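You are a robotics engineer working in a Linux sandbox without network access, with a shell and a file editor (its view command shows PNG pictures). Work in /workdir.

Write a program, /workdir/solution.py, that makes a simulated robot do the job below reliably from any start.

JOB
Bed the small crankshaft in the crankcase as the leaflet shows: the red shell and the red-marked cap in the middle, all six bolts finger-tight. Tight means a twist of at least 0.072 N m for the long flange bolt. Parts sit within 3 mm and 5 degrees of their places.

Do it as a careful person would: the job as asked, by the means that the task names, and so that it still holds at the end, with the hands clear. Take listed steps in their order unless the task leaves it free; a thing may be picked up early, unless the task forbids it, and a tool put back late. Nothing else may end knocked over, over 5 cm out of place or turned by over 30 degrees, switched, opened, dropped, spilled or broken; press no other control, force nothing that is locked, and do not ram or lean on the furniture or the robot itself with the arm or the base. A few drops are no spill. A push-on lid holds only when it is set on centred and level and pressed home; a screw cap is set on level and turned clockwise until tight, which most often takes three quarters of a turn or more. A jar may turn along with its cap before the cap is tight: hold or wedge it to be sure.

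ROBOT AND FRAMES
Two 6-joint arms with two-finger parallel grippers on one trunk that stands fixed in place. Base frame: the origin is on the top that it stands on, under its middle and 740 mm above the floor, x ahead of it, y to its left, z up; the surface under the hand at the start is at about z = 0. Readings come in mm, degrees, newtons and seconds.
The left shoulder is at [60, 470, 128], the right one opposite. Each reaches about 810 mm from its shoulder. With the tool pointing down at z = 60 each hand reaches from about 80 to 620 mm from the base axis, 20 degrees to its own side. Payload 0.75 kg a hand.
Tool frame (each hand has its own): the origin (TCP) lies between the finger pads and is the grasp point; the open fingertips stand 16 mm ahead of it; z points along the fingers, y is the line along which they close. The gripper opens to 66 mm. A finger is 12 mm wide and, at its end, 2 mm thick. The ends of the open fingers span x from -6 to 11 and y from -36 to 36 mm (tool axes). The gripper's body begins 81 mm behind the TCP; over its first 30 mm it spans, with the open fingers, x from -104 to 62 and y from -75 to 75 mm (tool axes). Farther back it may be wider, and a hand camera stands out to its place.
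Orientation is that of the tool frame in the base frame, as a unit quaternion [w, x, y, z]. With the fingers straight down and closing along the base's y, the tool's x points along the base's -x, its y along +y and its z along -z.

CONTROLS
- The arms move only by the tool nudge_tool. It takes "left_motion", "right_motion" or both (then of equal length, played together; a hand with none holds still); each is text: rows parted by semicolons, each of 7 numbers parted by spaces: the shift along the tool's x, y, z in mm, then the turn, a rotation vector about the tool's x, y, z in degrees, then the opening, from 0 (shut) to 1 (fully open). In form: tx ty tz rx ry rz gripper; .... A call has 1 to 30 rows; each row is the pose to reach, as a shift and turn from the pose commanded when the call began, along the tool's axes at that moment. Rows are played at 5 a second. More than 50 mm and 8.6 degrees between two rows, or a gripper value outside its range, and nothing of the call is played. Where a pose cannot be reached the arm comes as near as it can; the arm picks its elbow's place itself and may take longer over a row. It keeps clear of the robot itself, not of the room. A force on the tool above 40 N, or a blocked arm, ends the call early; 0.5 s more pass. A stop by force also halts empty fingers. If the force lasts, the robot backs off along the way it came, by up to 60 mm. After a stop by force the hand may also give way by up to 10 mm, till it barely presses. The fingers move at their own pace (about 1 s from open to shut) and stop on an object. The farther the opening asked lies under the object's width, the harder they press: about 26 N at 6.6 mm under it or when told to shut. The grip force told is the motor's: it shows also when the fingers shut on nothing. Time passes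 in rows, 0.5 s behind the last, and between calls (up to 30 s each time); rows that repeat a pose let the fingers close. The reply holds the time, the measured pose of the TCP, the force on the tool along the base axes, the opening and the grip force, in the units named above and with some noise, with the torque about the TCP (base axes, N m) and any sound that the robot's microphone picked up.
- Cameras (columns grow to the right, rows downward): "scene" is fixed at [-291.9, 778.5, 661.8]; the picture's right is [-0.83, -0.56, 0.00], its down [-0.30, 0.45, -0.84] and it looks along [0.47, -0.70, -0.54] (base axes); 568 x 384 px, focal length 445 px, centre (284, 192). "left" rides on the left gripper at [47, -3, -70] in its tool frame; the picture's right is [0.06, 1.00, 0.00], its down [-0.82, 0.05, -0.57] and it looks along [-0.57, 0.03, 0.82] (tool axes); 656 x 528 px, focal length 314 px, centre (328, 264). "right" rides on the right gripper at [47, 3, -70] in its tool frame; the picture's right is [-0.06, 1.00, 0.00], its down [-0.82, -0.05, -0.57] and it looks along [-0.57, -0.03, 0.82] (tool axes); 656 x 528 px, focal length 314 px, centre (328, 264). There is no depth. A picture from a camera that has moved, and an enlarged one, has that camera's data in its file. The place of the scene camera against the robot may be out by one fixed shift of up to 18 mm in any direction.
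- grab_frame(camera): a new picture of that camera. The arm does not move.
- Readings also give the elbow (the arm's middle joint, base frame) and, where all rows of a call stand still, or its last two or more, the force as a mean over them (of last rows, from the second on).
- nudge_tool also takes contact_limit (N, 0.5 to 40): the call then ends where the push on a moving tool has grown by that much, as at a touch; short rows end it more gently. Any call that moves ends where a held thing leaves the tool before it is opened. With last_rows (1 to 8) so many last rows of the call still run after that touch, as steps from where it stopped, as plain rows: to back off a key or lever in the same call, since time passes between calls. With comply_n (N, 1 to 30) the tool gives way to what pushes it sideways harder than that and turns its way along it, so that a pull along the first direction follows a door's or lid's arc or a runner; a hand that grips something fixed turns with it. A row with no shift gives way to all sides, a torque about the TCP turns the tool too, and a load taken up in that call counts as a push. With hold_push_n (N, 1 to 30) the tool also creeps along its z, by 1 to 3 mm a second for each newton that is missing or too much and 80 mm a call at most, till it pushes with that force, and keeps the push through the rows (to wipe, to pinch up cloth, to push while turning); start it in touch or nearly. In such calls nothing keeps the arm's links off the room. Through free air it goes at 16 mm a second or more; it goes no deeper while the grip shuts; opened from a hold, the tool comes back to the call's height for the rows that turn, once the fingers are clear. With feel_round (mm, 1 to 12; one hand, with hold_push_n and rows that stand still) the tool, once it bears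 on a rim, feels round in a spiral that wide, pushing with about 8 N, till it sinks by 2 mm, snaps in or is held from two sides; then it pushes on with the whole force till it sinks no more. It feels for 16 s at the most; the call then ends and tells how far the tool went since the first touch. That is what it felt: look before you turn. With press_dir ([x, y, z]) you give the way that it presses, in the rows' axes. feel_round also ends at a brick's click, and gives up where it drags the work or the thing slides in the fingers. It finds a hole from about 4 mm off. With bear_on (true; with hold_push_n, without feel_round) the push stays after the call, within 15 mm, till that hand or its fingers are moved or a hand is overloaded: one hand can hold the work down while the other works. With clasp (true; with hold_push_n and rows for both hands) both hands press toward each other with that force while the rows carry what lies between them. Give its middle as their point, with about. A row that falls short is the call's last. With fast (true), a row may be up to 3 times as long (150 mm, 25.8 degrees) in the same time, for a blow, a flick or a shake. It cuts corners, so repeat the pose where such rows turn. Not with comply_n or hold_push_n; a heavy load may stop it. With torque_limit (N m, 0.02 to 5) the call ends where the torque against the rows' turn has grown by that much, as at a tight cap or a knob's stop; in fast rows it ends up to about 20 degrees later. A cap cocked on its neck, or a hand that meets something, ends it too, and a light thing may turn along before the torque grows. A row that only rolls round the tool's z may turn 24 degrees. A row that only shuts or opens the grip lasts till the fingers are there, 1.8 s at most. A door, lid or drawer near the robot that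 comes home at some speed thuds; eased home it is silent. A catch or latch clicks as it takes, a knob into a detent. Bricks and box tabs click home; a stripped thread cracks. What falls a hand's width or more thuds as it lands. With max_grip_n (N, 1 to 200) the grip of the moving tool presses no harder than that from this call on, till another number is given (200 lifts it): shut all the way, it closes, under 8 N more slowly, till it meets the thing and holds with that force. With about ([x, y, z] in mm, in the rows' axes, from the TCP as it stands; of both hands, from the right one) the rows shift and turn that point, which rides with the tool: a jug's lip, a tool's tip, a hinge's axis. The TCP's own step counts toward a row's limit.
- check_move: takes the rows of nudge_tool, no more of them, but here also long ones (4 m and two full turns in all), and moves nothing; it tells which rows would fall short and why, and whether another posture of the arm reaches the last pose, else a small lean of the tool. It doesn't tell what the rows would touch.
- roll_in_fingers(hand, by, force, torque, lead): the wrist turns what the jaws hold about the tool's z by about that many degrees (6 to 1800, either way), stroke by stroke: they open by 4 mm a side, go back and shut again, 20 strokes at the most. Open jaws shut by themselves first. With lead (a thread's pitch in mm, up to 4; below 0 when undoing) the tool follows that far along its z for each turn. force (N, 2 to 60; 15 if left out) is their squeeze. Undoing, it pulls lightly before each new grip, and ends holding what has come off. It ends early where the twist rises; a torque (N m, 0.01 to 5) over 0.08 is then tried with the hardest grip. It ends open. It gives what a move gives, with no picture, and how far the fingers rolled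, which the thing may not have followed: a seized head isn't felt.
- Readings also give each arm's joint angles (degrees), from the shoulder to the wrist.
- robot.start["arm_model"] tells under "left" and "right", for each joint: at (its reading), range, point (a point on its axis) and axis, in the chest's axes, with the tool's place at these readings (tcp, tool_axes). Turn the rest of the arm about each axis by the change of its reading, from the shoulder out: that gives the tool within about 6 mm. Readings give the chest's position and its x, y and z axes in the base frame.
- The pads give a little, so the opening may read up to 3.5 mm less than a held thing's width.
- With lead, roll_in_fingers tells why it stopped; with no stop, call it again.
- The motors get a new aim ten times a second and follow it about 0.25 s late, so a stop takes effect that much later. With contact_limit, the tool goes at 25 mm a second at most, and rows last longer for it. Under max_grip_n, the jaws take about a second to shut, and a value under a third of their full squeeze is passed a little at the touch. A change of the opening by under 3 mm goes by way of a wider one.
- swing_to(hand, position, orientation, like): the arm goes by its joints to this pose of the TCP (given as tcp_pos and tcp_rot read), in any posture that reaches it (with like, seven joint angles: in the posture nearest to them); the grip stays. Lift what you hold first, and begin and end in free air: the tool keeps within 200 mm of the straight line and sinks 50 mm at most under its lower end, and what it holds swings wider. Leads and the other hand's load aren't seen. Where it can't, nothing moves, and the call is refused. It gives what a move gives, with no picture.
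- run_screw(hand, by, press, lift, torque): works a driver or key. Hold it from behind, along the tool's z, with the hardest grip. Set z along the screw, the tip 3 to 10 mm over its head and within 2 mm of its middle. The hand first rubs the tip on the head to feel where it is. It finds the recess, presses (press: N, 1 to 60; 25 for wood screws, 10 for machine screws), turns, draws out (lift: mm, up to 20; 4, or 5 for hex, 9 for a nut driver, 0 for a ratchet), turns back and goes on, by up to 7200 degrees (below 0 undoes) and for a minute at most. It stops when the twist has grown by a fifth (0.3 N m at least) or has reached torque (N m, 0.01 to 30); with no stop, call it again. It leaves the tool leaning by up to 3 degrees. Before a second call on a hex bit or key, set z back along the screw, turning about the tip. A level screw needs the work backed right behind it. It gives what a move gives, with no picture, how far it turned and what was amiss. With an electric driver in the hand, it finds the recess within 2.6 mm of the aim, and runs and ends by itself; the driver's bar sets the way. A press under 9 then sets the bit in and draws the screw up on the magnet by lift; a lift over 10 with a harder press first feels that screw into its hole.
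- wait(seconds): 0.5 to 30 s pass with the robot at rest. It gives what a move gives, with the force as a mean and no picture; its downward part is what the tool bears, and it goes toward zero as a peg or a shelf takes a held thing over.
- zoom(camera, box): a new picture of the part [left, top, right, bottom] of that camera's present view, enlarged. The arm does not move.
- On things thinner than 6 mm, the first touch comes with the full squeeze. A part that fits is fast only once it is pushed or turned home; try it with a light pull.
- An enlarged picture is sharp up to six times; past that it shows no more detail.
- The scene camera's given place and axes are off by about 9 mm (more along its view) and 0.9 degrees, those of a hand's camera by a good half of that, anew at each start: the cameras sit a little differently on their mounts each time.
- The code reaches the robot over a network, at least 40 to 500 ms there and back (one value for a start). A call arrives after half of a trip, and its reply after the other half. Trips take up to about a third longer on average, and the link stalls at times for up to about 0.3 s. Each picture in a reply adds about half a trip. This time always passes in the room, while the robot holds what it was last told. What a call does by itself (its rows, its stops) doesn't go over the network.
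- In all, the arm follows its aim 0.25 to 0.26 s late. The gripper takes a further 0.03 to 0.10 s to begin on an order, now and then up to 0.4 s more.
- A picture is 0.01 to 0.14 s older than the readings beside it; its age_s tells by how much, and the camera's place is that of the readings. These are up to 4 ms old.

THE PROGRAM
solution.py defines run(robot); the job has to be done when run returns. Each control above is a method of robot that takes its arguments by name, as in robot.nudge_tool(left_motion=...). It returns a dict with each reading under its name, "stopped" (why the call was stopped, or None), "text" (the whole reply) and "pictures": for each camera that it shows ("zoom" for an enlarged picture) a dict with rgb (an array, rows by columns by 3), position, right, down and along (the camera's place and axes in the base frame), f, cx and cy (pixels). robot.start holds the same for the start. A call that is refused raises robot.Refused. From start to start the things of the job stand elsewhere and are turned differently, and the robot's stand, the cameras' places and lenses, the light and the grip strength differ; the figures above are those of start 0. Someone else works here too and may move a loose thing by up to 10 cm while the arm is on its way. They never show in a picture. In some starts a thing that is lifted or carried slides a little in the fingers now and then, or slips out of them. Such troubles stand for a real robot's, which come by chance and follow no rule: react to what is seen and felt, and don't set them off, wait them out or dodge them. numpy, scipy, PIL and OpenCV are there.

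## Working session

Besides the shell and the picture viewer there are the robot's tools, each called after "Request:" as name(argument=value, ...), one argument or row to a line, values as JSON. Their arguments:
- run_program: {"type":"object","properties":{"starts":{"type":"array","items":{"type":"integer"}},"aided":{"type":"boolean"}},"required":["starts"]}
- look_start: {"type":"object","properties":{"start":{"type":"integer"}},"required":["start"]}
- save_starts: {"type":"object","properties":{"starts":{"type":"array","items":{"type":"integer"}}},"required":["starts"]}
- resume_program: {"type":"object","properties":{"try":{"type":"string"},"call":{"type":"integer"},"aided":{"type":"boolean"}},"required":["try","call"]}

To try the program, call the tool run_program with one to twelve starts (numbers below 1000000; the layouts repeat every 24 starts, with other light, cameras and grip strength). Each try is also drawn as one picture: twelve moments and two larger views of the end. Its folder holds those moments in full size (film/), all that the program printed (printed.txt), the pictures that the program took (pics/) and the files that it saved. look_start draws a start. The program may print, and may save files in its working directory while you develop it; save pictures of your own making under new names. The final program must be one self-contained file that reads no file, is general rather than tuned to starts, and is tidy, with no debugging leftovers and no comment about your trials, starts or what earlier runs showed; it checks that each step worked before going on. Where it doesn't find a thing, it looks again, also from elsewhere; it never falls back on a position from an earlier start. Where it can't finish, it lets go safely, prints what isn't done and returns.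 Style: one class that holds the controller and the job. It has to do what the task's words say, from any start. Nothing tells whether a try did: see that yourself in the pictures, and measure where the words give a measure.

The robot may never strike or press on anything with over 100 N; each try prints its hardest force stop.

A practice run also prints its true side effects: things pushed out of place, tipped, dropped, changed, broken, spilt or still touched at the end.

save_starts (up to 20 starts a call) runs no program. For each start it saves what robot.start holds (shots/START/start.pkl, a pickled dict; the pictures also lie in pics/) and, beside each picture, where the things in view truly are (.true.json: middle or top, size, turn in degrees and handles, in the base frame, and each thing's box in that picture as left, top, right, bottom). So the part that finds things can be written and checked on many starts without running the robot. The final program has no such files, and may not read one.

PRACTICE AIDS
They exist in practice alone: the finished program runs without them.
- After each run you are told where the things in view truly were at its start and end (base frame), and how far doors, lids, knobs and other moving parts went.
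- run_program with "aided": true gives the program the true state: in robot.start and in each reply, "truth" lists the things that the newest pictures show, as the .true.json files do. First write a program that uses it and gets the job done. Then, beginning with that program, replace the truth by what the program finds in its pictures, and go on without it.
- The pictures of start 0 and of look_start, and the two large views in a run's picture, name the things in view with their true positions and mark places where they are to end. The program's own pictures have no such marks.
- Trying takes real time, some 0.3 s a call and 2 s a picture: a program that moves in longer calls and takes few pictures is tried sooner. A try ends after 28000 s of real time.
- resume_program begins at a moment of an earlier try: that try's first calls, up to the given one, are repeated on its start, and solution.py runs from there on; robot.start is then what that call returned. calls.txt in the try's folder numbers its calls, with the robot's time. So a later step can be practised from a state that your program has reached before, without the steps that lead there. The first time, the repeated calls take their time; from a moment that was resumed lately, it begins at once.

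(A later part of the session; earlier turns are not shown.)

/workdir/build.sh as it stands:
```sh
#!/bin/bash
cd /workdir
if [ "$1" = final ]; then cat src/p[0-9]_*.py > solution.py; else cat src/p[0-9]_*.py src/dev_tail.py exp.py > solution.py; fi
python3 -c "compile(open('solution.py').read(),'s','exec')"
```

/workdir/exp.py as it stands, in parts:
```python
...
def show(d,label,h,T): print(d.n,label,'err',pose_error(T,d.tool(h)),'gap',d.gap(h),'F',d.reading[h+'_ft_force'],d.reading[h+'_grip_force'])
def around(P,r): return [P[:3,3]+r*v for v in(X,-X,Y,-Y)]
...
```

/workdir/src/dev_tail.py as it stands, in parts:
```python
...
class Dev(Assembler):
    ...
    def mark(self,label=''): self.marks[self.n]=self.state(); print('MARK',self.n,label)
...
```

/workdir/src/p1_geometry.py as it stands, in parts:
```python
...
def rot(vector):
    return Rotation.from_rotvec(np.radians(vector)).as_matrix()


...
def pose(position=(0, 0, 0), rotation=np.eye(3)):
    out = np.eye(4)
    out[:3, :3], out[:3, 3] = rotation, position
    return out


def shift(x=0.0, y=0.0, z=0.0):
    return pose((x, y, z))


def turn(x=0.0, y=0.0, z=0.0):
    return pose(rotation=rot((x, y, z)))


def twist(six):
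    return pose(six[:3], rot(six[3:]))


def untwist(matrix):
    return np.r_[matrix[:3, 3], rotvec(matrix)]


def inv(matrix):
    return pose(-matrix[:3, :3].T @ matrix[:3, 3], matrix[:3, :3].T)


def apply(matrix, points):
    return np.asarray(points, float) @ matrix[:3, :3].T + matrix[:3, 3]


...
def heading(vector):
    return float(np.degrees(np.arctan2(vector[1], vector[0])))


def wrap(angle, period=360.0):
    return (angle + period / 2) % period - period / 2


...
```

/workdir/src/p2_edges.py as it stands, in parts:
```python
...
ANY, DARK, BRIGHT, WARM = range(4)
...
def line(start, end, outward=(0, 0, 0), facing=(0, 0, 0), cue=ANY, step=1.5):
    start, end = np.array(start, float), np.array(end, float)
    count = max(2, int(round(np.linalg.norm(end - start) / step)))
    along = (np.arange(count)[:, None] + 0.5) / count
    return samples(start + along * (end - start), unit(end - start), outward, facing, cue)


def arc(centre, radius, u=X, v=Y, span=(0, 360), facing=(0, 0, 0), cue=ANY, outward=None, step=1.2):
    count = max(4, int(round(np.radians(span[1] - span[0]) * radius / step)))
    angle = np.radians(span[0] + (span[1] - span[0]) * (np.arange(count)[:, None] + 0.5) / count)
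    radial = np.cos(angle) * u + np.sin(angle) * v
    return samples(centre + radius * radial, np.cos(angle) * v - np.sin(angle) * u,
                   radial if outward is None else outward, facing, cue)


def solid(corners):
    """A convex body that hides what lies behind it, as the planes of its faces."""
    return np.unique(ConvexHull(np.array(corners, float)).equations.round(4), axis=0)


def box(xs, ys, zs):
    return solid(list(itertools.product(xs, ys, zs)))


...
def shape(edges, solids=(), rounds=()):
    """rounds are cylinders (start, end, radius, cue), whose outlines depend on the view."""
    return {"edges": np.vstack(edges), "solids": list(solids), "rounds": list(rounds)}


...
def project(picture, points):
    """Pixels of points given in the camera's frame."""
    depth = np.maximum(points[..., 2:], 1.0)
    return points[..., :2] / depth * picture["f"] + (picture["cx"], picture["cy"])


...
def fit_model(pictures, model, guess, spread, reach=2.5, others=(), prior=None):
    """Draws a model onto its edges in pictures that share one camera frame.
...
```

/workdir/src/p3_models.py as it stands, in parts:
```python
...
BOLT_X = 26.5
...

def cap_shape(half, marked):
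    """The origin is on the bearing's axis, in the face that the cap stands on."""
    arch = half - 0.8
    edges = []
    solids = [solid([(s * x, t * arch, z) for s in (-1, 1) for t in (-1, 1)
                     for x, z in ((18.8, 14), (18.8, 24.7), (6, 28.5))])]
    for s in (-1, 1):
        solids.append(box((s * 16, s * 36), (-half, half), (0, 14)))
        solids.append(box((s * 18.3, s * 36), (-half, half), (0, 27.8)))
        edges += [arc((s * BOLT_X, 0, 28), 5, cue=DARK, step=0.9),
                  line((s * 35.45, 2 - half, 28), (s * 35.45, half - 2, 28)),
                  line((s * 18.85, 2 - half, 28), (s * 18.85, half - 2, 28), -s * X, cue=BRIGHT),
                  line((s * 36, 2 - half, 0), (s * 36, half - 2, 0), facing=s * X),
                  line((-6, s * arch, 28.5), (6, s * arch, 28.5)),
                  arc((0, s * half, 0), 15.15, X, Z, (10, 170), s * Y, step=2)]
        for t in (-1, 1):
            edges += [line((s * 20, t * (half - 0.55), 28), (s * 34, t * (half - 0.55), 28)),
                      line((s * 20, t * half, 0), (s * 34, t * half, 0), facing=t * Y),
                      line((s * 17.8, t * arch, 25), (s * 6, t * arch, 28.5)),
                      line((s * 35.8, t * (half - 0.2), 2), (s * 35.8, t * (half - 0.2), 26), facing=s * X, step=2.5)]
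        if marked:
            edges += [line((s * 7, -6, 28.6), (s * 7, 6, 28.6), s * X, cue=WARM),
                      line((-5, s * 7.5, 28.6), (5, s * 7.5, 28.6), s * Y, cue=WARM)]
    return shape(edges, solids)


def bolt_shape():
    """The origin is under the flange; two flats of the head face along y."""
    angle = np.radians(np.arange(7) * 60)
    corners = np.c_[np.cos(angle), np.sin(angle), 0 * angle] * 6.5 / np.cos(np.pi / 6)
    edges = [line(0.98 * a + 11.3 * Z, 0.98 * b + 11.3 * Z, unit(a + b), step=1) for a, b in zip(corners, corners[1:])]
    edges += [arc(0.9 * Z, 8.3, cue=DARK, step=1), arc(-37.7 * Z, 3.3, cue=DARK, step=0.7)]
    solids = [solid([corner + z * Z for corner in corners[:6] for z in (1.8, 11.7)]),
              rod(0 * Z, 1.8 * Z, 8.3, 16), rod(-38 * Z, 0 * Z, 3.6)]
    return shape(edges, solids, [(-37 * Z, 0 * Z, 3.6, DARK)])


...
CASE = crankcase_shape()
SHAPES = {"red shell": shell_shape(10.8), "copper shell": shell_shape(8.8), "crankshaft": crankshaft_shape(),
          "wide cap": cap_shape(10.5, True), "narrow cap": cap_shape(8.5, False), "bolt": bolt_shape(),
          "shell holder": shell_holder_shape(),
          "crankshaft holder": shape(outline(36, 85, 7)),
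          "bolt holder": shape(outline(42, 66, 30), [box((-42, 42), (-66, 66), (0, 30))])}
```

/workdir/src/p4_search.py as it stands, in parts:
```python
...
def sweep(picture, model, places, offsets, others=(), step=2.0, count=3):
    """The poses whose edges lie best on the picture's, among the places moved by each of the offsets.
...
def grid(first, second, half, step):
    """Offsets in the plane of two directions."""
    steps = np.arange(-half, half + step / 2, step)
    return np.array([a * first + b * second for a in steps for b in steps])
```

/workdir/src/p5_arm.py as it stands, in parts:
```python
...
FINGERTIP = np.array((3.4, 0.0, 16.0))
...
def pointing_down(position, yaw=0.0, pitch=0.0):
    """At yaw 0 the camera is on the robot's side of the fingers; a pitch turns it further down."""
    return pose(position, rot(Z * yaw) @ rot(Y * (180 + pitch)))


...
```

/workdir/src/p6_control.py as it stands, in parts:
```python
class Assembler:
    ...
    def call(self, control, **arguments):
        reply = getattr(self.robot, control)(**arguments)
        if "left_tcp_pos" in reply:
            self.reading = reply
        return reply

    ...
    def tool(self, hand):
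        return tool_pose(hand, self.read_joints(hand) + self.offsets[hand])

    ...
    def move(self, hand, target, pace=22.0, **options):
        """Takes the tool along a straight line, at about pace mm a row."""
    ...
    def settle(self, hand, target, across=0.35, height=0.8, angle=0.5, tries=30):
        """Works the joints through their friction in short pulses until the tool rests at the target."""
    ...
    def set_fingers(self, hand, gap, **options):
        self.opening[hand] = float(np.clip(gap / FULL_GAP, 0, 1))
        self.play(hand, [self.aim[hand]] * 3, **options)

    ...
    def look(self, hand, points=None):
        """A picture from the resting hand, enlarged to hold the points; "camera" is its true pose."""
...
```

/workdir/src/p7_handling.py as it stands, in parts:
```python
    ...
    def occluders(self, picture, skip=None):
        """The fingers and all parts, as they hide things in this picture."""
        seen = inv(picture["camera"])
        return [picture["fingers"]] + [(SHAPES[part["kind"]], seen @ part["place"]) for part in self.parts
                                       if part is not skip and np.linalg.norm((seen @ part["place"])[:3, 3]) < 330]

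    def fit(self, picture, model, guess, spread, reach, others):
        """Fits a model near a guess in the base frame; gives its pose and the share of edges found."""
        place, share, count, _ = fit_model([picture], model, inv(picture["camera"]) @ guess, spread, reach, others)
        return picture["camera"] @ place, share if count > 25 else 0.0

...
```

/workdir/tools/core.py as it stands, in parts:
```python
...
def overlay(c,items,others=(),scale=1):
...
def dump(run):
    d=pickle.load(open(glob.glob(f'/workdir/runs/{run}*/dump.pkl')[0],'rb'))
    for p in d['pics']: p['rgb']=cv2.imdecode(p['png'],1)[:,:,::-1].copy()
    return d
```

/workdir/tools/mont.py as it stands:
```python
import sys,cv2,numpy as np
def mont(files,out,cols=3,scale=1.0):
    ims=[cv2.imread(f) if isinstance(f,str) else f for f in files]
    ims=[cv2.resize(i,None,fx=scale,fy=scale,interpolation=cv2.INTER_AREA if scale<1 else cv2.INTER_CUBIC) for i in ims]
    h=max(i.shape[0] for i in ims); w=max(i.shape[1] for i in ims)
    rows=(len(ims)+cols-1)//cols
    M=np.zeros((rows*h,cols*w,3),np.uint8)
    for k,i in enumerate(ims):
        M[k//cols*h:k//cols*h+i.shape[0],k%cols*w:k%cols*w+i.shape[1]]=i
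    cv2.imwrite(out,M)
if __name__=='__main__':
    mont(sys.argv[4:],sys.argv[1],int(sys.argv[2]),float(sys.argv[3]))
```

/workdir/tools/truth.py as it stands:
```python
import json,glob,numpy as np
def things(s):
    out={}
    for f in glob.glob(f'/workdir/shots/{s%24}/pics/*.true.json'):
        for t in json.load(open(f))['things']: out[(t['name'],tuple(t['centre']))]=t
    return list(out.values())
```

View /workdir/view/a.png

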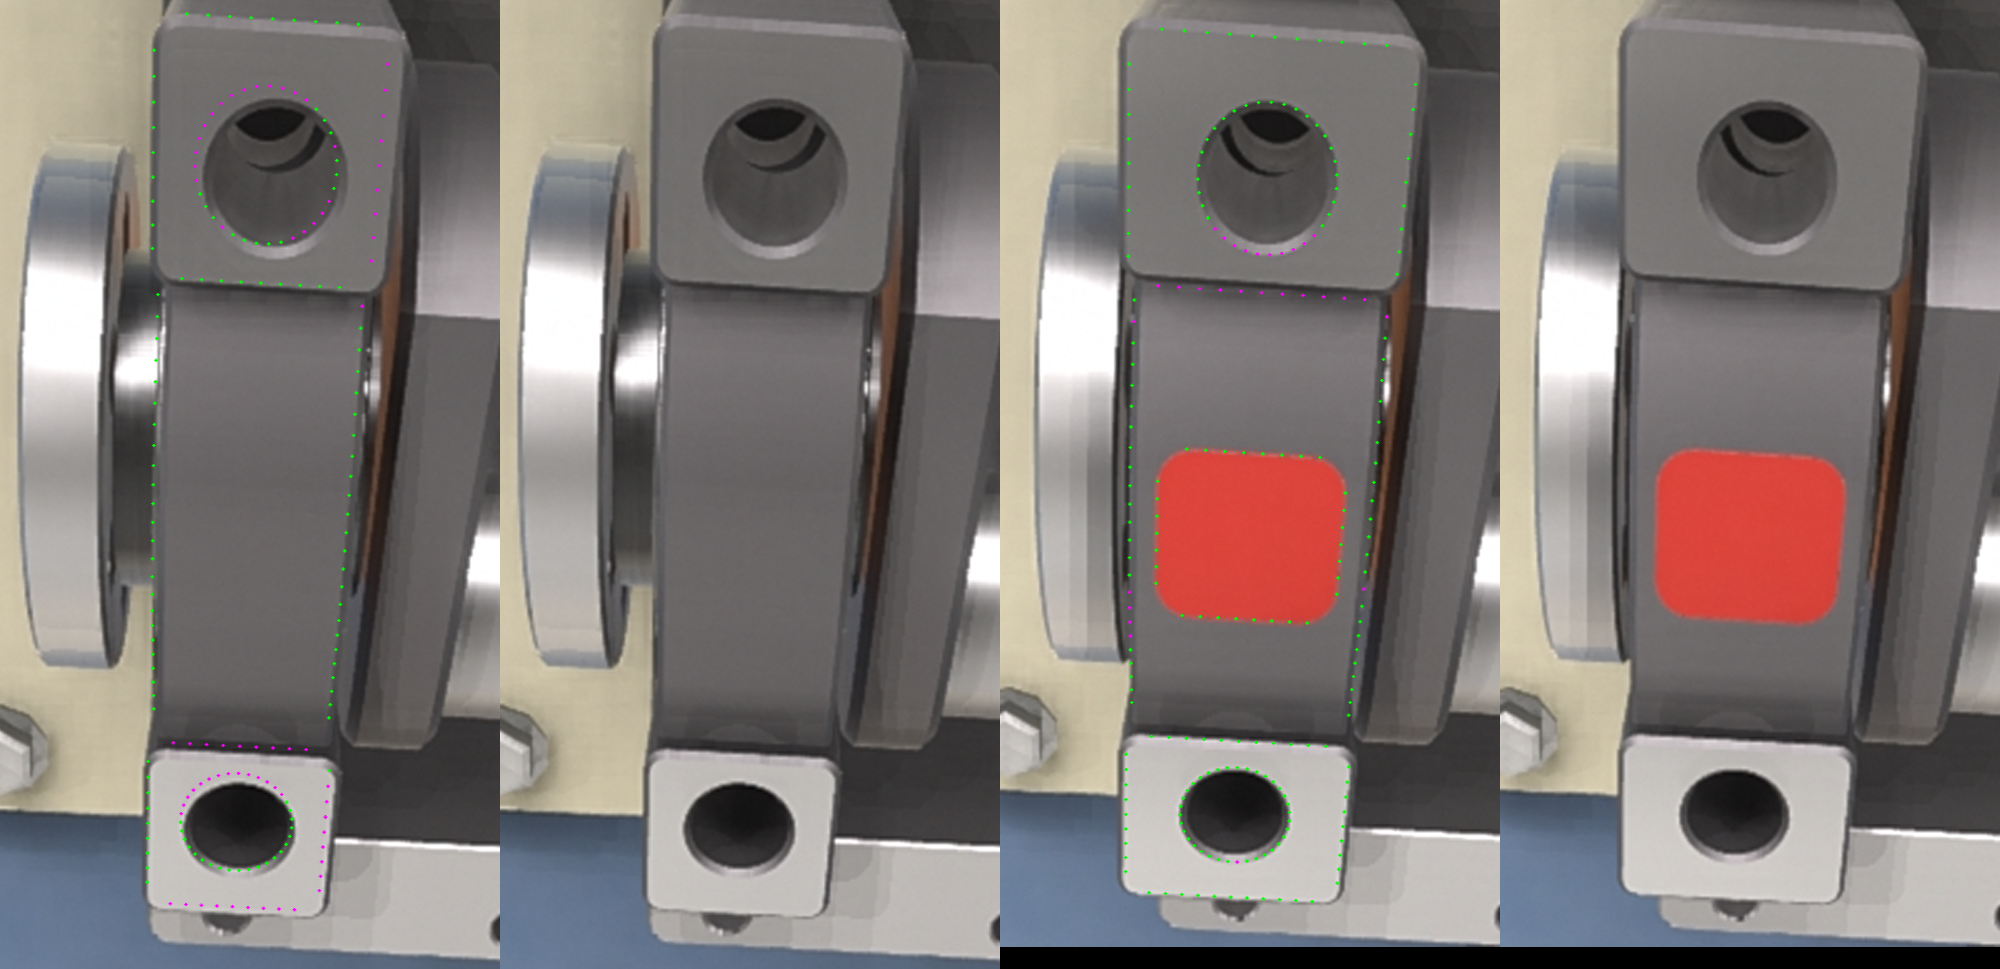

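```bash
cd /workdir && cat > tools/capbias.py <<'E'
import sys; sys.path.insert(0,'/workdir/tools')
from core import *
import os
def cap2(half, marked, c=0.55, inner=True, outer=True):
    arch = half - 0.8
    edges = []
    solids = [solid([(s * x, t * arch, z) for s in (-1, 1) for t in (-1, 1)
                     for x, z in ((18.8, 14), (18.8, 24.7), (6, 28.5))])]
    for s in (-1, 1):
        solids.append(box((s * 16, s * 36), (-half, half), (0, 14)))
        solids.append(box((s * 18.3, s * 36), (-half, half), (0, 27.6)))
        for inset, z in ((c, 28), (0, 28 - c))[not inner:1+outer]:
            edges += [line((s * (36 - inset), 2 - half, z), (s * (36 - inset), half - 2, z)),
                      line((s * (18.3 + inset), 2 - half, z), (s * (18.3 + inset), half - 2, z))]
            edges += [line((s * 20.5, t * (half - inset), z), (s * 34, t * (half - inset), z)) for t in (-1, 1)]
        edges += [arc((s * BOLT_X, 0, 28), 5, step=0.9), arc((s * BOLT_X, 0, 27.5), 4.5, cue=DARK, step=0.9),
                  line((s * 36, 2 - half, 0), (s * 36, half - 2, 0), facing=s * X),
                  line((-6, s * arch, 28.5), (6, s * arch, 28.5)),
                  arc((0, s * half, 0), 15.15, X, Z, (10, 170), s * Y, step=2)]
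        for t in (-1, 1):
            edges += [line((s * 20, t * half, 0), (s * 34, t * half, 0), facing=t * Y),
                      line((s * 17.8, t * arch, 25), (s * 6, t * arch, 28.5)),
                      line((s * 35.5, t * (half - 0.3), 2), (s * 35.5, t * (half - 0.3), 26), facing=s * X, step=2.5)]
        if marked:
            edges += [line((s * 7, -4.5, 28.6), (s * 7, 4.5, 28.6), s * X, cue=WARM),
                      line((-4, s * 7.5, 28.6), (4, s * 7.5, 28.6), s * Y, cue=WARM)]
    return shape(edges, solids)
D=dump('019'); P={p['n']:p for p in D['pics']}; case=D['state']['case']; mount=D['state']['mount']
from truth import things
def evaluate(mk,draw=False):
  ims=[]
  for n,k,what in ((232,0,(207,-182,13)),(312,1,(257,-88,-19)),(415,0,(202,-272,28)),(263,0,-66),(268,0,-66),(307,0,66),(344,1,-66.7),(349,1,-66.7),(410,1,0),(452,0,-66),(245,0,None),(280,0,None),(325,1,None),(365,1,None),(430,0,None)):
    p=P[n]; m=mk(10.5 if k else 8.5,k); oth=[p['fingers']]; seen=inv(p['camera'])
    if what is None: g=inv(mount[p['hand']])@pose(FINGERTIP)@turn(y=180)@shift(z=-26); sp=(2,.4,2,.7,3,.7)
    elif isinstance(what,tuple):
        g=seen@pose((what[0]-4.5,what[1]+1,0),rot(Z*what[2])); sp=(3,3,2,.7,.7,3)
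        g=sweep(p,m,[g],grid(seen[:3,0],seen[:3,1],8,1),oth,1)[0][1]
    else:
        oth+=[(SHAPES['crankshaft'],seen@case)]; C=fit_model([p],CASE,seen@case,(3,3,3,.6,.6,.6),2.5,oth+[(m,seen@case@shift(y=what))])[0]; g=C@shift(y=what); sp=(1,1,2,1,2,1); oth+=[(CASE,C)]
    M,sh,cnt,info=fit_model([p],m,g,sp,2,oth); print(n,p['hand'][0],str(what)[:6],round(sh,2),cnt,untwist(inv(g)@M),np.sqrt(np.diag(np.linalg.inv(info))))
    if draw and n in draw:
        im=overlay(p,[(m,M)],oth,2); c=project(p,apply(M,(0,0,20)))*2; x0=int(max(0,c[0]-330)); y0=int(max(0,c[1]-450)); ims.append(im[y0:y0+900,x0:x0+660])
  if draw: os.remove('view/a.png'); mont(ims,'view/a.png',3,1)
if __name__=='__main__':
    evaluate(cap_shape); print(); evaluate(cap2,(232,312,280))
E
python3 tools/capbias.py
```

```text
232 r (207,  0.84 190 [-1.39 -0.23  3.03 -0.01 -0.17 -0.17] [0.34 0.32 0.45 0.66 0.52 0.11]
312 r (257,  0.87 228 [-1.31  0.07  3.87  0.04  0.08  0.08] [0.26 0.3  0.33 0.64 0.44 0.1 ]
415 r (202,  0.85 190 [-1.79  0.14  3.44  0.03 -0.25 -0.2 ] [0.3  0.32 0.39 0.66 0.5  0.11]
263 r -66 0.68 190 [ 0.26  0.49  1.58 -0.37 -0.03 -0.32] [0.48 0.41 0.56 0.86 0.78 0.19]
268 l -66 0.79 190 [ 0.09  0.82  1.62 -0.43  0.28 -0.35] [0.39 0.4  0.46 0.84 0.6  0.13]
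307 l 66 0.75 190 [-0.17 -0.73  0.68  0.55 -1.31  0.21] [0.46 0.41 0.55 0.86 0.72 0.17]
344 r -66.7 0.75 228 [-0.41  0.26  1.51 -0.06 -0.58 -0.  ] [0.4  0.4  0.46 0.84 0.68 0.15]
349 l -66.7 0.85 228 [-0.06  0.07  0.81 -0.09 -1.14 -0.18] [0.35 0.37 0.41 0.78 0.53 0.12]
410 l 0 0.69 228 [-0.29 -0.8   0.77  0.36 -0.9   0.16] [0.41 0.4  0.46 0.83 0.65 0.17]
452 r -66 0.76 190 [-0.72  0.55  2.49 -0.29 -0.26 -0.12] [0.47 0.41 0.55 0.86 0.78 0.16]
245 r None 0.78 190 [ 1.64 -0.04  1.11  0.03 -1.84 -0.43] [0.4  0.25 0.42 0.52 0.61 0.15]
280 l None 0.72 199 [-0.31 -0.12  2.7   0.29  1.79  0.76] [0.14 0.25 0.21 0.53 0.24 0.14]
325 r None 0.75 228 [ 2.15 -0.06  0.58  0.04 -1.51 -0.19] [0.34 0.24 0.36 0.51 0.52 0.15]
365 l None 0.71 228 [ 0.85  0.03  0.98 -0.05 -1.8   0.02] [0.32 0.24 0.32 0.51 0.47 0.16]
430 r None 0.79 190 [ 1.97 -0.07  0.63  0.08 -2.07 -0.09] [0.45 0.25 0.49 0.52 0.67 0.15]

232 r (207,  0.92 324 [-0.46 -0.16  0.99  0.03 -0.08 -0.22] [0.26 0.31 0.32 0.65 0.47 0.1 ]
312 r (257,  0.86 362 [-1.04  0.05  3.    0.04  0.43  0.03] [0.24 0.3  0.29 0.62 0.43 0.09]
415 r (202,  0.9 324 [-0.   -0.3   1.45  0.06 -0.1  -0.2 ] [0.28 0.31 0.34 0.65 0.48 0.1 ]
263 r -66 0.81 324 [ 0.06  0.51  1.44 -0.42  1.55 -0.05] [0.39 0.41 0.47 0.85 0.62 0.12]
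268 l -66 0.79 324 [ 0.12  0.53  1.35 -0.34  0.36 -0.06] [0.31 0.39 0.38 0.81 0.48 0.09]
307 l 66 0.81 324 [-0.51 -0.65  0.94  0.41  0.69 -0.29] [0.39 0.4  0.47 0.84 0.58 0.11]
344 r -66.7 0.8 362 [-0.2   0.03  0.72 -0.11  0.38  0.28] [0.33 0.39 0.39 0.81 0.52 0.12]
349 l -66.7 0.85 362 [-0.79  0.02  1.41 -0.13  0.87 -0.03] [0.29 0.36 0.36 0.75 0.38 0.09]
410 l 0 0.88 362 [-0.24 -0.71  0.5   0.36  0.4  -0.06] [0.31 0.38 0.37 0.81 0.48 0.12]
452 r -66 0.77 324 [-0.24  0.39  1.34 -0.38  0.32  0.12] [0.41 0.41 0.49 0.85 0.68 0.11]
245 r None 0.84 324 [ 1.03 -0.04  2.02  0.06  0.3  -0.34] [0.3  0.25 0.33 0.51 0.45 0.1 ]
280 l None 0.8 333 [ 0.44 -0.02  2.68  0.02  1.83  0.22] [0.13 0.24 0.17 0.51 0.2  0.11]
325 r None 0.85 362 [ 2.   -0.05  0.88  0.04 -0.09 -0.19] [0.24 0.24 0.26 0.5  0.36 0.1 ]
365 l None 0.83 362 [ 0.03 -0.01  2.17 -0.04  0.13  0.14] [0.31 0.23 0.32 0.49 0.37 0.11]
430 r None 0.81 324 [ 1.44 -0.05  1.43  0.05  0.02 -0.16] [0.32 0.25 0.35 0.51 0.48 0.1 ]
```

View /workdir/view/a.png

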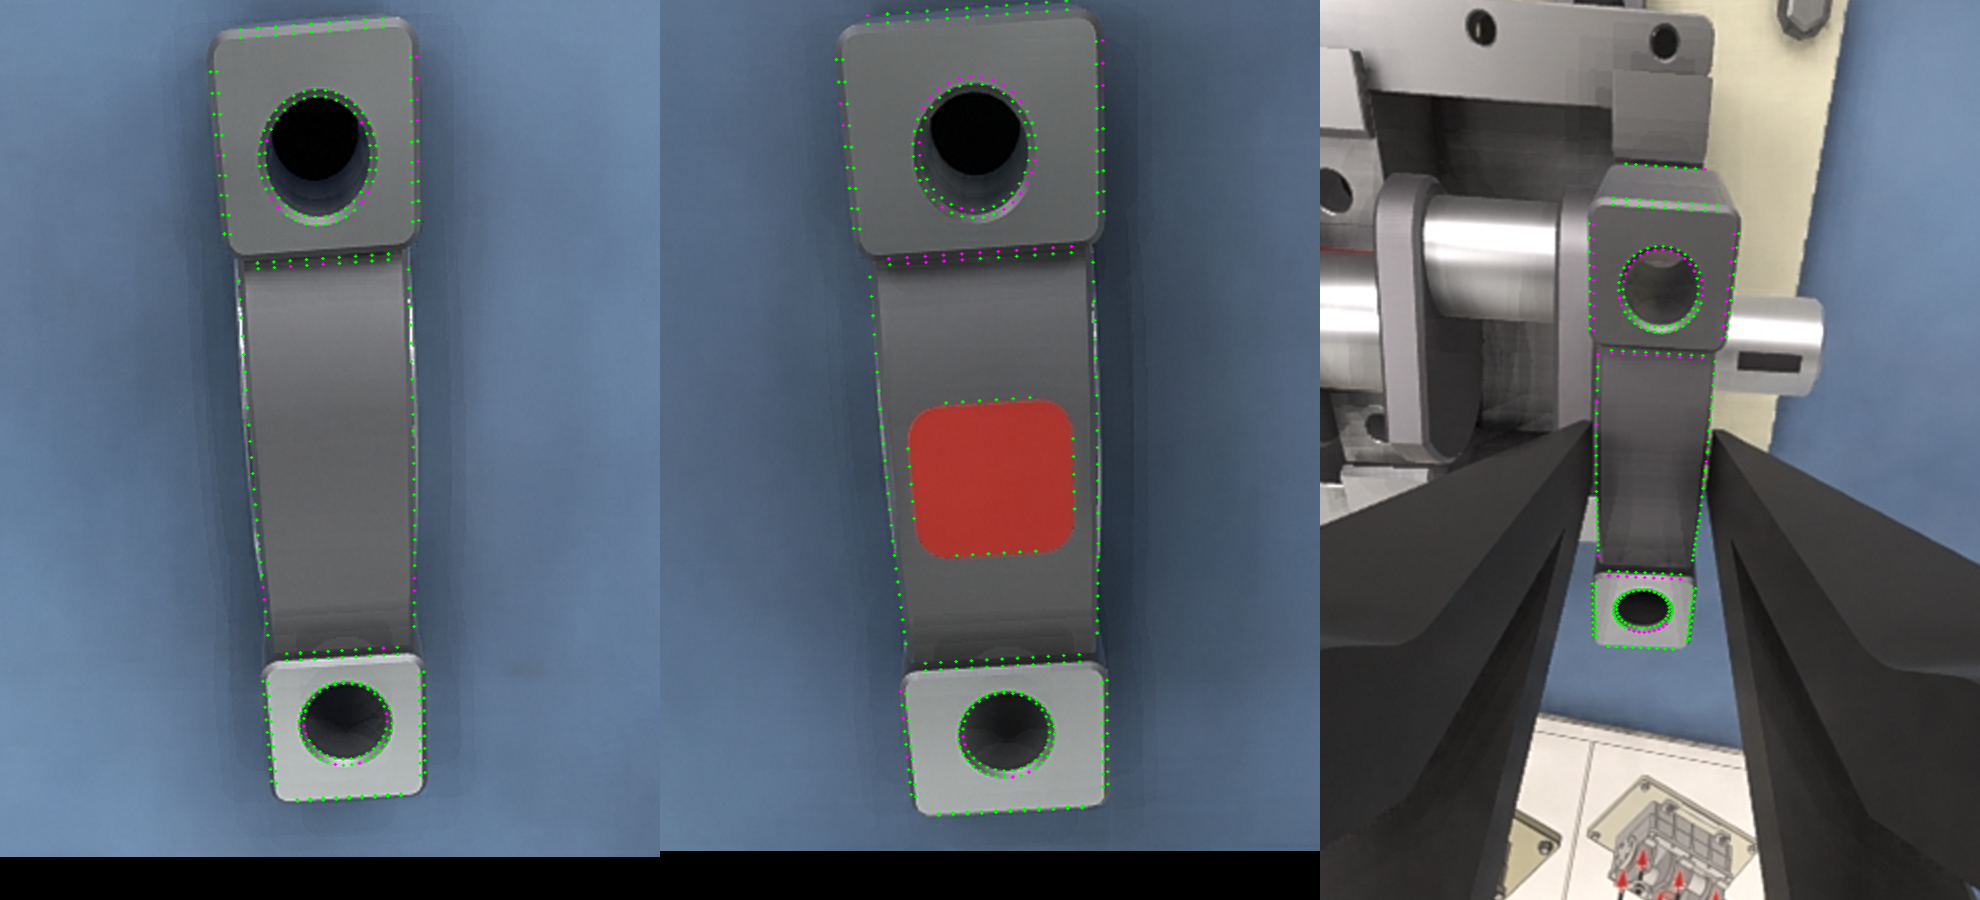

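```bash
cd /workdir
python3 - <<'E'
s=open('/workdir/src/p3_models.py').read()
old=s[s.index('def cap_shape'):s.index('def bolt_shape')]
new='''def cap_shape(half, marked):
    """The origin is on the bearing's axis, in the face that the cap stands on."""
    arch = half - 0.8
    edges = []
    solids = [solid([(s * x, t * arch, z) for s in (-1, 1) for t in (-1, 1)
                     for x, z in ((18.8, 14), (18.8, 24.7), (6, 28.5))])]
    for s in (-1, 1):
        solids += [box((s * 16, s * 36), (-half, half), (0, 14)), box((s * 18.8, s * 36), (-half, half), (0, 27.6))]
        for inset, z in ((0.55, 28), (0, 27.45)):
            edges += [line((s * x, 2 - half, z), (s * x, half - 2, z)) for x in (36 - inset, 18.7 + inset)]
            edges += [line((s * 20.5, t * (half - inset), z), (s * 34, t * (half - inset), z)) for t in (-1, 1)]
        edges += [arc((s * BOLT_X, 0, 28), 5, step=0.9), arc((s * BOLT_X, 0, 27.5), 4.5, cue=DARK, step=0.9),
                  line((s * 36, 2 - half, 0), (s * 36, half - 2, 0), facing=s * X),
                  line((-6, s * arch, 28.5), (6, s * arch, 28.5)),
                  arc((0, s * half, 0), 15.15, X, Z, (10, 170), s * Y, step=2)]
        for t in (-1, 1):
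            edges += [line((s * 20, t * half, 0), (s * 34, t * half, 0), facing=t * Y),
                      line((s * 17.8, t * arch, 25), (s * 6, t * arch, 28.5)),
                      line((s * 35.5, t * (half - 0.3), 2), (s * 35.5, t * (half - 0.3), 26), facing=s * X, step=2.5)]
        if marked:
            edges += [line((s * 7, -4.5, 28.6), (s * 7, 4.5, 28.6), s * X, cue=WARM),
                      line((-4, s * 7.5, 28.6), (4, s * 7.5, 28.6), s * Y, cue=WARM)]
    return shape(edges, solids)


'''
open('/workdir/src/p3_models.py','w').write(s.replace(old,new))
E
cat exp0.py > exp.py && cat >> exp.py <<'E'
RESUME=('019',453)
def BG(z=3): return pointing_down((0,0,z))@shift(z=-16)
def pick_bolt(d,h,part):
    d.move(h,pointing_down((*part['place'][:2,3],170))); part['place']=pose(part['place'][:3,3])
    d.move(h,shift(z=40)@part['place']@BG()); pic=d.look(h,around(part['place'],25))
    m,oth,seen=SHAPES['bolt'],d.occluders(pic,part),inv(pic['camera']); oth.append((shape([line((0,0,0),(1,0,0))],[box((-40,40),(-40,40),(-45,-12.5))]),seen@part['place']))
    found=sweep(pic,m,[seen@part['place']@turn(z=a) for a in range(-30,30,6)],grid(seen[:3,0],seen[:3,1],9,1),oth,1)
    P,sh=max([d.fit(pic,m,pic['camera']@p,(2,2,.3,.3,.3,5),1.5,oth) for _,p in found],key=lambda f:f[1]); print(d.n,'bolt',round(sh,2),untwist(inv(part['place'])@P))
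    P=pose(P[:3,3],rot(Z*wrap(heading(P[:3,0]),60))); T=P@BG(); part['place']=P
    d.set_fingers(h,24); d.move(h,shift(z=16)@T); d.move(h,T,5); d.settle(h,T,.3,.6,.4); show(d,'settled',h,T)
    part['held']=inv(d.tool(h))@P; part['held'][1,3]=0
    d.set_fingers(h,0); show(d,'shut',h,T); d.move(h,shift(z=32)@T,4); show(d,'lifted',h,shift(z=32)@T); d.move(h,shift(z=175-T[2,3])@T)
def insert(d,h,part,x,y):
    hole=shift(x,y,28); T=d.case@hole@inv(part['held']); d.move(h,shift(z=175-T[2,3])@T); d.move(h,shift(z=45)@T)
    pic=d.look(h); C,sh=d.fit(pic,CASE,d.case,(3,3,3,.6,.6,.6),2.5,d.occluders(pic)); print(d.n,'case',round(sh,2),untwist(inv(d.case)@C))
    pic=d.look(h,apply(d.tool(h)@part['held'],[(0,12,20),(0,-12,-60),(12,0,10)])); seen=inv(d.mount[h])
    H,sh,cnt,_=fit_model([pic],SHAPES['bolt'],seen@part['held'],(1,.4,.4,1,2,1),1.5,[pic['fingers']]); H=inv(seen)@H; print(d.n,'held',round(sh,2),cnt,untwist(inv(part['held'])@H)); part['held']=H
    T=C@hole@inv(H)
    d.move(h,shift(z=41)@T,4); d.settle(h,shift(z=41)@T,.3,1,.3); show(d,'entry',h,shift(z=41)@T); d.mark('entry')
    d.move(h,shift(z=30)@T,3); show(d,'z30',h,shift(z=30)@T)
    d.move(h,shift(z=14)@T,4); d.settle(h,shift(z=14)@T,.3,1,.4,8); show(d,'z14',h,shift(z=14)@T)
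    d.move(h,shift(z=6)@T,2); show(d,'z6',h,T); d.look(h); d.mark('in'); return T
def experiment(d):
    h='right'; part=d.parts[12]
    pick_bolt(d,h,part); T=insert(d,h,part,-26.5,-66)
    for k in range(4):
        r=d.call('roll_in_fingers',hand=h,by=1080,force=20,lead=1.25,torque=0.12); show(d,'rolled',h,T); d.look(h)
        if r['stopped']: break
    d.mark('rolled')
E
./build.sh
```

```text
(no output)
```

Request:
resume_program(
  try="019_start3",
  call=453,
)

```text
start 3: the program ran to its end; ended at 1158 s after 55 calls; force stops 0; side effects: none; picture: runs/020_start3/film.png
truly, at the start (base frame, mm): small crankshaft middle [231.0, 415.0, 42.0], turned -65.0 degrees; copper bearing shell middle [39.0, 258.0, 21.0], turned -95.0 degrees; narrow main cap middle [207.0, -182.0, 14.0], turned -77.0 degrees; red bearing shell middle [29.0, 155.0, 21.0], turned -95.0 degrees; wide main cap middle [257.0, -88.0, 14.0], turned -109.0 degrees; copper bearing shell middle [34.0, 206.0, 21.0], turned -95.0 degrees; narrow main cap middle [202.0, -272.0, 14.0], turned -62.0 degrees; long flange bolt middle [61.0, -240.0, 29.0], turned -102.0 degrees; leaflet middle [460.0, 7.0, 133.0], turned -103.0 degrees; crankshaft holder middle [235.0, 406.0, 19.0], turned -65.0 degrees; long bolt holder middle [48.0, -190.0, 15.0], turned -102.0 degrees; shell holder middle [34.0, 206.0, 12.0], turned -95.0 degrees
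truly, at the end (base frame, mm): small crankshaft middle [160.0, 89.0, 72.0], turned -90.0 degrees; copper bearing shell middle [160.0, 146.0, 63.0], turned -90.0 degrees; red bearing shell middle [160.0, 80.0, 63.0], turned -90.0 degrees; wide main cap middle [160.0, 79.0, 86.0], turned -90.0 degrees; copper bearing shell middle [160.0, 14.0, 63.0], turned -90.0 degrees; narrow main cap middle [160.0, 14.0, 86.0], turned -90.0 degrees; long flange bolt middle [35.0, -140.0, 29.0], turned -102.0 degrees; long flange bolt middle [134.0, 14.0, 93.0], turned -151.0 degrees; long flange bolt middle [26.0, -185.0, 29.0], turned -102.0 degrees; long flange bolt middle [71.0, -195.0, 29.0], turned -102.0 degrees; long flange bolt middle [16.0, -230.0, 29.0], turned -102.0 degrees; long flange bolt middle [61.0, -240.0, 29.0], turned -102.0 degrees; shell holder middle [34.0, 205.0, 12.0], turned -95.0 degrees; long bolt holder middle [48.0, -190.0, 15.0], turned -102.0 degrees; crankshaft holder middle [235.0, 406.0, 19.0], turned -65.0 degrees; leaflet middle [460.0, 7.0, 133.0], turned -103.0 degrees
457 bolt 0.92 [ -3.59  -0.22  -0.07   0.    -0.14 -12.13]
461 settled err [ 0.09 -0.08 -0.05 -0.15 -0.04  0.09] gap 23.7 F [-1.6, -4.3, 0.4] 0.1
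462 shut err [ 0.08 -0.57 -0.43 -0.22 -0.02  0.07] gap 11.9 F [-0.5, -4.5, -0.3] 23.2
463 lifted err [ 0.43 -1.39 -1.1  -0.34 -0.01 -0.1 ] gap 11.9 F [0.0, 1.1, 0.2] 22.9
468 case 0.7 [-0.63 -0.25 -0.8   0.01 -0.07 -0.14]
470 held 0.82 100 [-0.34 -0.09  0.3  -0.42  3.13  0.08]
486 entry err [ 0.29  0.28 -0.16  0.08 -0.1   0.04] gap 11.9 F [-0.1, -4.8, -1.6] 23.0
MARK 486 entry
487 z30 err [ 1.73  0.65  0.36  0.24 -0.03  0.14] gap 11.9 F [-0.4, -2.5, -2.1] 23.3
496 z14 err [ 0.92 -1.16 -1.84 -0.35 -0.27  0.2 ] gap 11.9 F [-0.6, 3.3, 0.6] 22.9
497 z6 err [ 0.99 -0.59 -9.88 -0.14 -0.19 -0.28] gap 11.9 F [-0.5, 6.4, 7.0] 23.3
MARK 499 in
500 roll_in_fingers >> None | fingers rolled: 63.0 strokes: 4
500 rolled err [-5.3  -0.65  3.18 -4.24 -1.09 90.75] gap 65.6 F [-0.5, -6.2, 0.4] 0.1
503 roll_in_fingers >> None | fingers rolled: 3.0 strokes: 3
503 rolled err [15.92 -5.29  2.38 -1.98 -2.43 89.57] gap 65.0 F [-4.9, 0.4, 5.9] 0.2
506 roll_in_fingers >> the force on the tool changed by as much as was asked; the commanded pose is now the measured one | stopped: the force on the tool changed by as much as was asked; the commanded pose is now the measured one fingers rolled: 1.0 strokes: 1
506 rolled err [  1.41  -4.09 -36.06  -0.33  -1.78  80.82] gap 66.1 F [-0.8, -3.2, -3.0] 0.1
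MARK 508 rolled
```

```bash
cd /workdir && python3 - <<'E'
import sys; sys.path.insert(0,'/workdir/tools')
from core import *
import os
D=dump('020')
print([p['n'] for p in D['pics']])
os.remove('view/a.png')
mont([p['rgb'][:,:,::-1] for p in D['pics']],'view/a.png',4,.75)
for n,c,a,r in D['log']:
    if c=='roll_in_fingers': print(n,r['t'],[k for k in r if not k.startswith(('left','right'))]); print(r['text'][:300], '...', r['text'][-400:])
E
tail -14 runs/020_start3/calls.txt
```

```text
[457, 468, 470, 499, 502, 505, 508]
500 1031.6 ['stopped', 'text', 't', 'chest position', 'chest axes', 'fingers rolled', 'strokes']
t: 1031.6
left_tcp_pos: [148.6, 286.0, 240.7]
left_tcp_rot: [-0.005, 0.011, 1.0, -0.016]
left_ft_force: [0.5, -0.6, 0.4]
left_mean force: [-0.01, -0.26, 0.12]
left_wrist_torque: [0.0, -0.01, 0.02]
left_finger_gap: 65.5
left_grip_force: 0.1
left_joint angles: [63.0, -30.2, 0.0, 115.8, 1.4, 93.1, 61.7 ... 1, 0.693, 0.019]
right_ft_force: [-0.5, -6.2, 0.4]
right_mean force: [-2.34, -2.2, 2.19]
right_wrist_torque: [0.02, 0.06, 0.02]
right_finger_gap: 65.6
right_grip_force: 0.1
right_joint angles: [82.4, 28.3, 0.0, 72.1, -3.1, 79.2, 175.2]
right_elbow: [87.3, -276.6, 363.9]
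chest position: [0.0, 0.1, 127.9]
chest axes: [[1.0, 0.0, 0.0], [0.0, 1.0, 0.0], [0.0, 0.0, 1.0]]
fingers rolled: 63.0
strokes: 4
503 1105.1 ['stopped', 'text', 't', 'chest position', 'chest axes', 'fingers rolled', 'strokes']
t: 1105.1
left_tcp_pos: [148.6, 286.0, 240.7]
left_tcp_rot: [-0.005, 0.011, 1.0, -0.016]
left_ft_force: [0.9, -0.7, -0.8]
left_mean force: [0.1, -0.03, -0.29]
left_wrist_torque: [0.03, -0.01, 0.03]
left_finger_gap: 65.5
left_grip_force: 0.0
left_joint angles: [63.0, -30.2, 0.0, 115.8, 1.4, 93.1, 61. ... 13, 0.701, 0.001]
right_ft_force: [-4.9, 0.4, 5.9]
right_mean force: [-5.11, -0.8, 5.65]
right_wrist_torque: [-0.13, 0.02, 0.05]
right_finger_gap: 65.0
right_grip_force: 0.2
right_joint angles: [84.0, 29.3, 0.0, 70.2, -0.9, 80.9, 175.2]
right_elbow: [81.2, -272.6, 359.8]
chest position: [0.0, 0.1, 127.9]
chest axes: [[1.0, 0.0, 0.0], [0.0, 1.0, 0.0], [0.0, 0.0, 1.0]]
fingers rolled: 3.0
strokes: 3
506 1155.3 ['stopped', 'text', 't', 'chest position', 'chest axes', 'fingers rolled', 'strokes']
t: 1155.3
left_tcp_pos: [148.6, 286.0, 240.7]
left_tcp_rot: [-0.005, 0.011, 1.0, -0.016]
left_ft_force: [0.2, -0.2, 0.8]
left_wrist_torque: [-0.02, 0.01, -0.01]
left_finger_gap: 65.5
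left_grip_force: 0.0
left_joint angles: [63.0, -30.2, 0.0, 115.8, 1.4, 93.1, 61.7]
left_elbow: [13.3, 558.4, 414.8]
r ...  [0.04, -0.07, -0.05]
right_finger_gap: 66.1
right_grip_force: 0.1
right_joint angles: [82.3, 29.8, 0.0, 62.1, -0.8, 90.0, 164.6]
right_elbow: [88.9, -272.9, 356.5]
chest position: [0.0, 0.1, 127.9]
chest axes: [[1.0, 0.0, 0.0], [0.0, 1.0, 0.0], [0.0, 0.0, 1.0]]
stopped: the force on the tool changed by as much as was asked; the commanded pose is now the measured one
fingers rolled: 1.0
strokes: 1
495 963.8 s nudge_tool
496 965.4 s nudge_tool
497 967.9 s nudge_tool
498 969.5 s wait
499 970.0 s grab_frame
500 1031.6 s roll_in_fingers
501 1033.1 s wait
502 1033.7 s grab_frame
503 1105.1 s roll_in_fingers
504 1106.6 s wait
505 1107.1 s grab_frame
506 1155.3 s roll_in_fingers
507 1156.9 s wait
508 1157.4 s grab_frame
```

View /workdir/view/a.png

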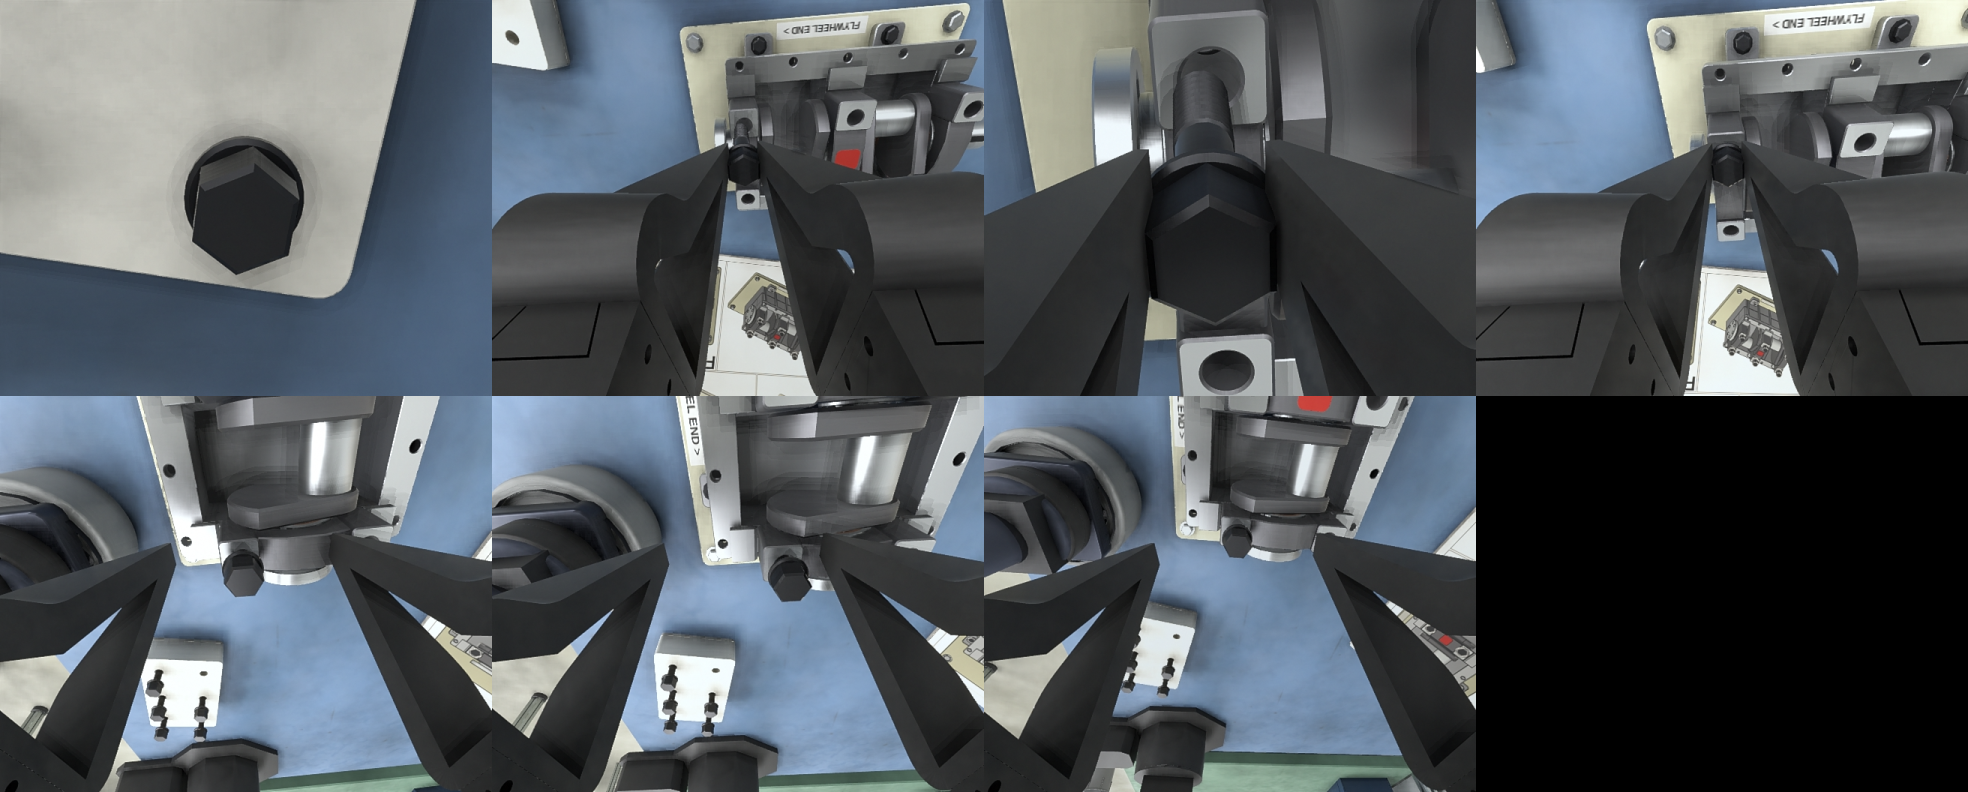

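```bash
cd /workdir
python3 - <<'E'
import sys; sys.path.insert(0,'/workdir/tools')
from core import *
import os
D=dump('020'); P={p['n']:p for p in D['pics']}; st=D['marks'][486]; H=st['parts'][12]['held']; seen=inv(st['mount']['right'])
prior=H@inv(twist([-0.34,-0.09,0.3,-0.42,3.13,0.08])); p=P[470]
g=dict(p,rgb=(255*(p['rgb']/255.)**.55).astype(np.uint8))
os.remove('view/a.png')
mont([overlay(g,[(SHAPES['bolt'],seen@M)],[p['fingers']],2)[:,350:950] for M in (prior,H)]+[cv2.resize(g['rgb'][:,:,::-1],None,fx=2,fy=2)[:,350:950]],'view/a.png',3,1)
E
```

```text
(no output)
```

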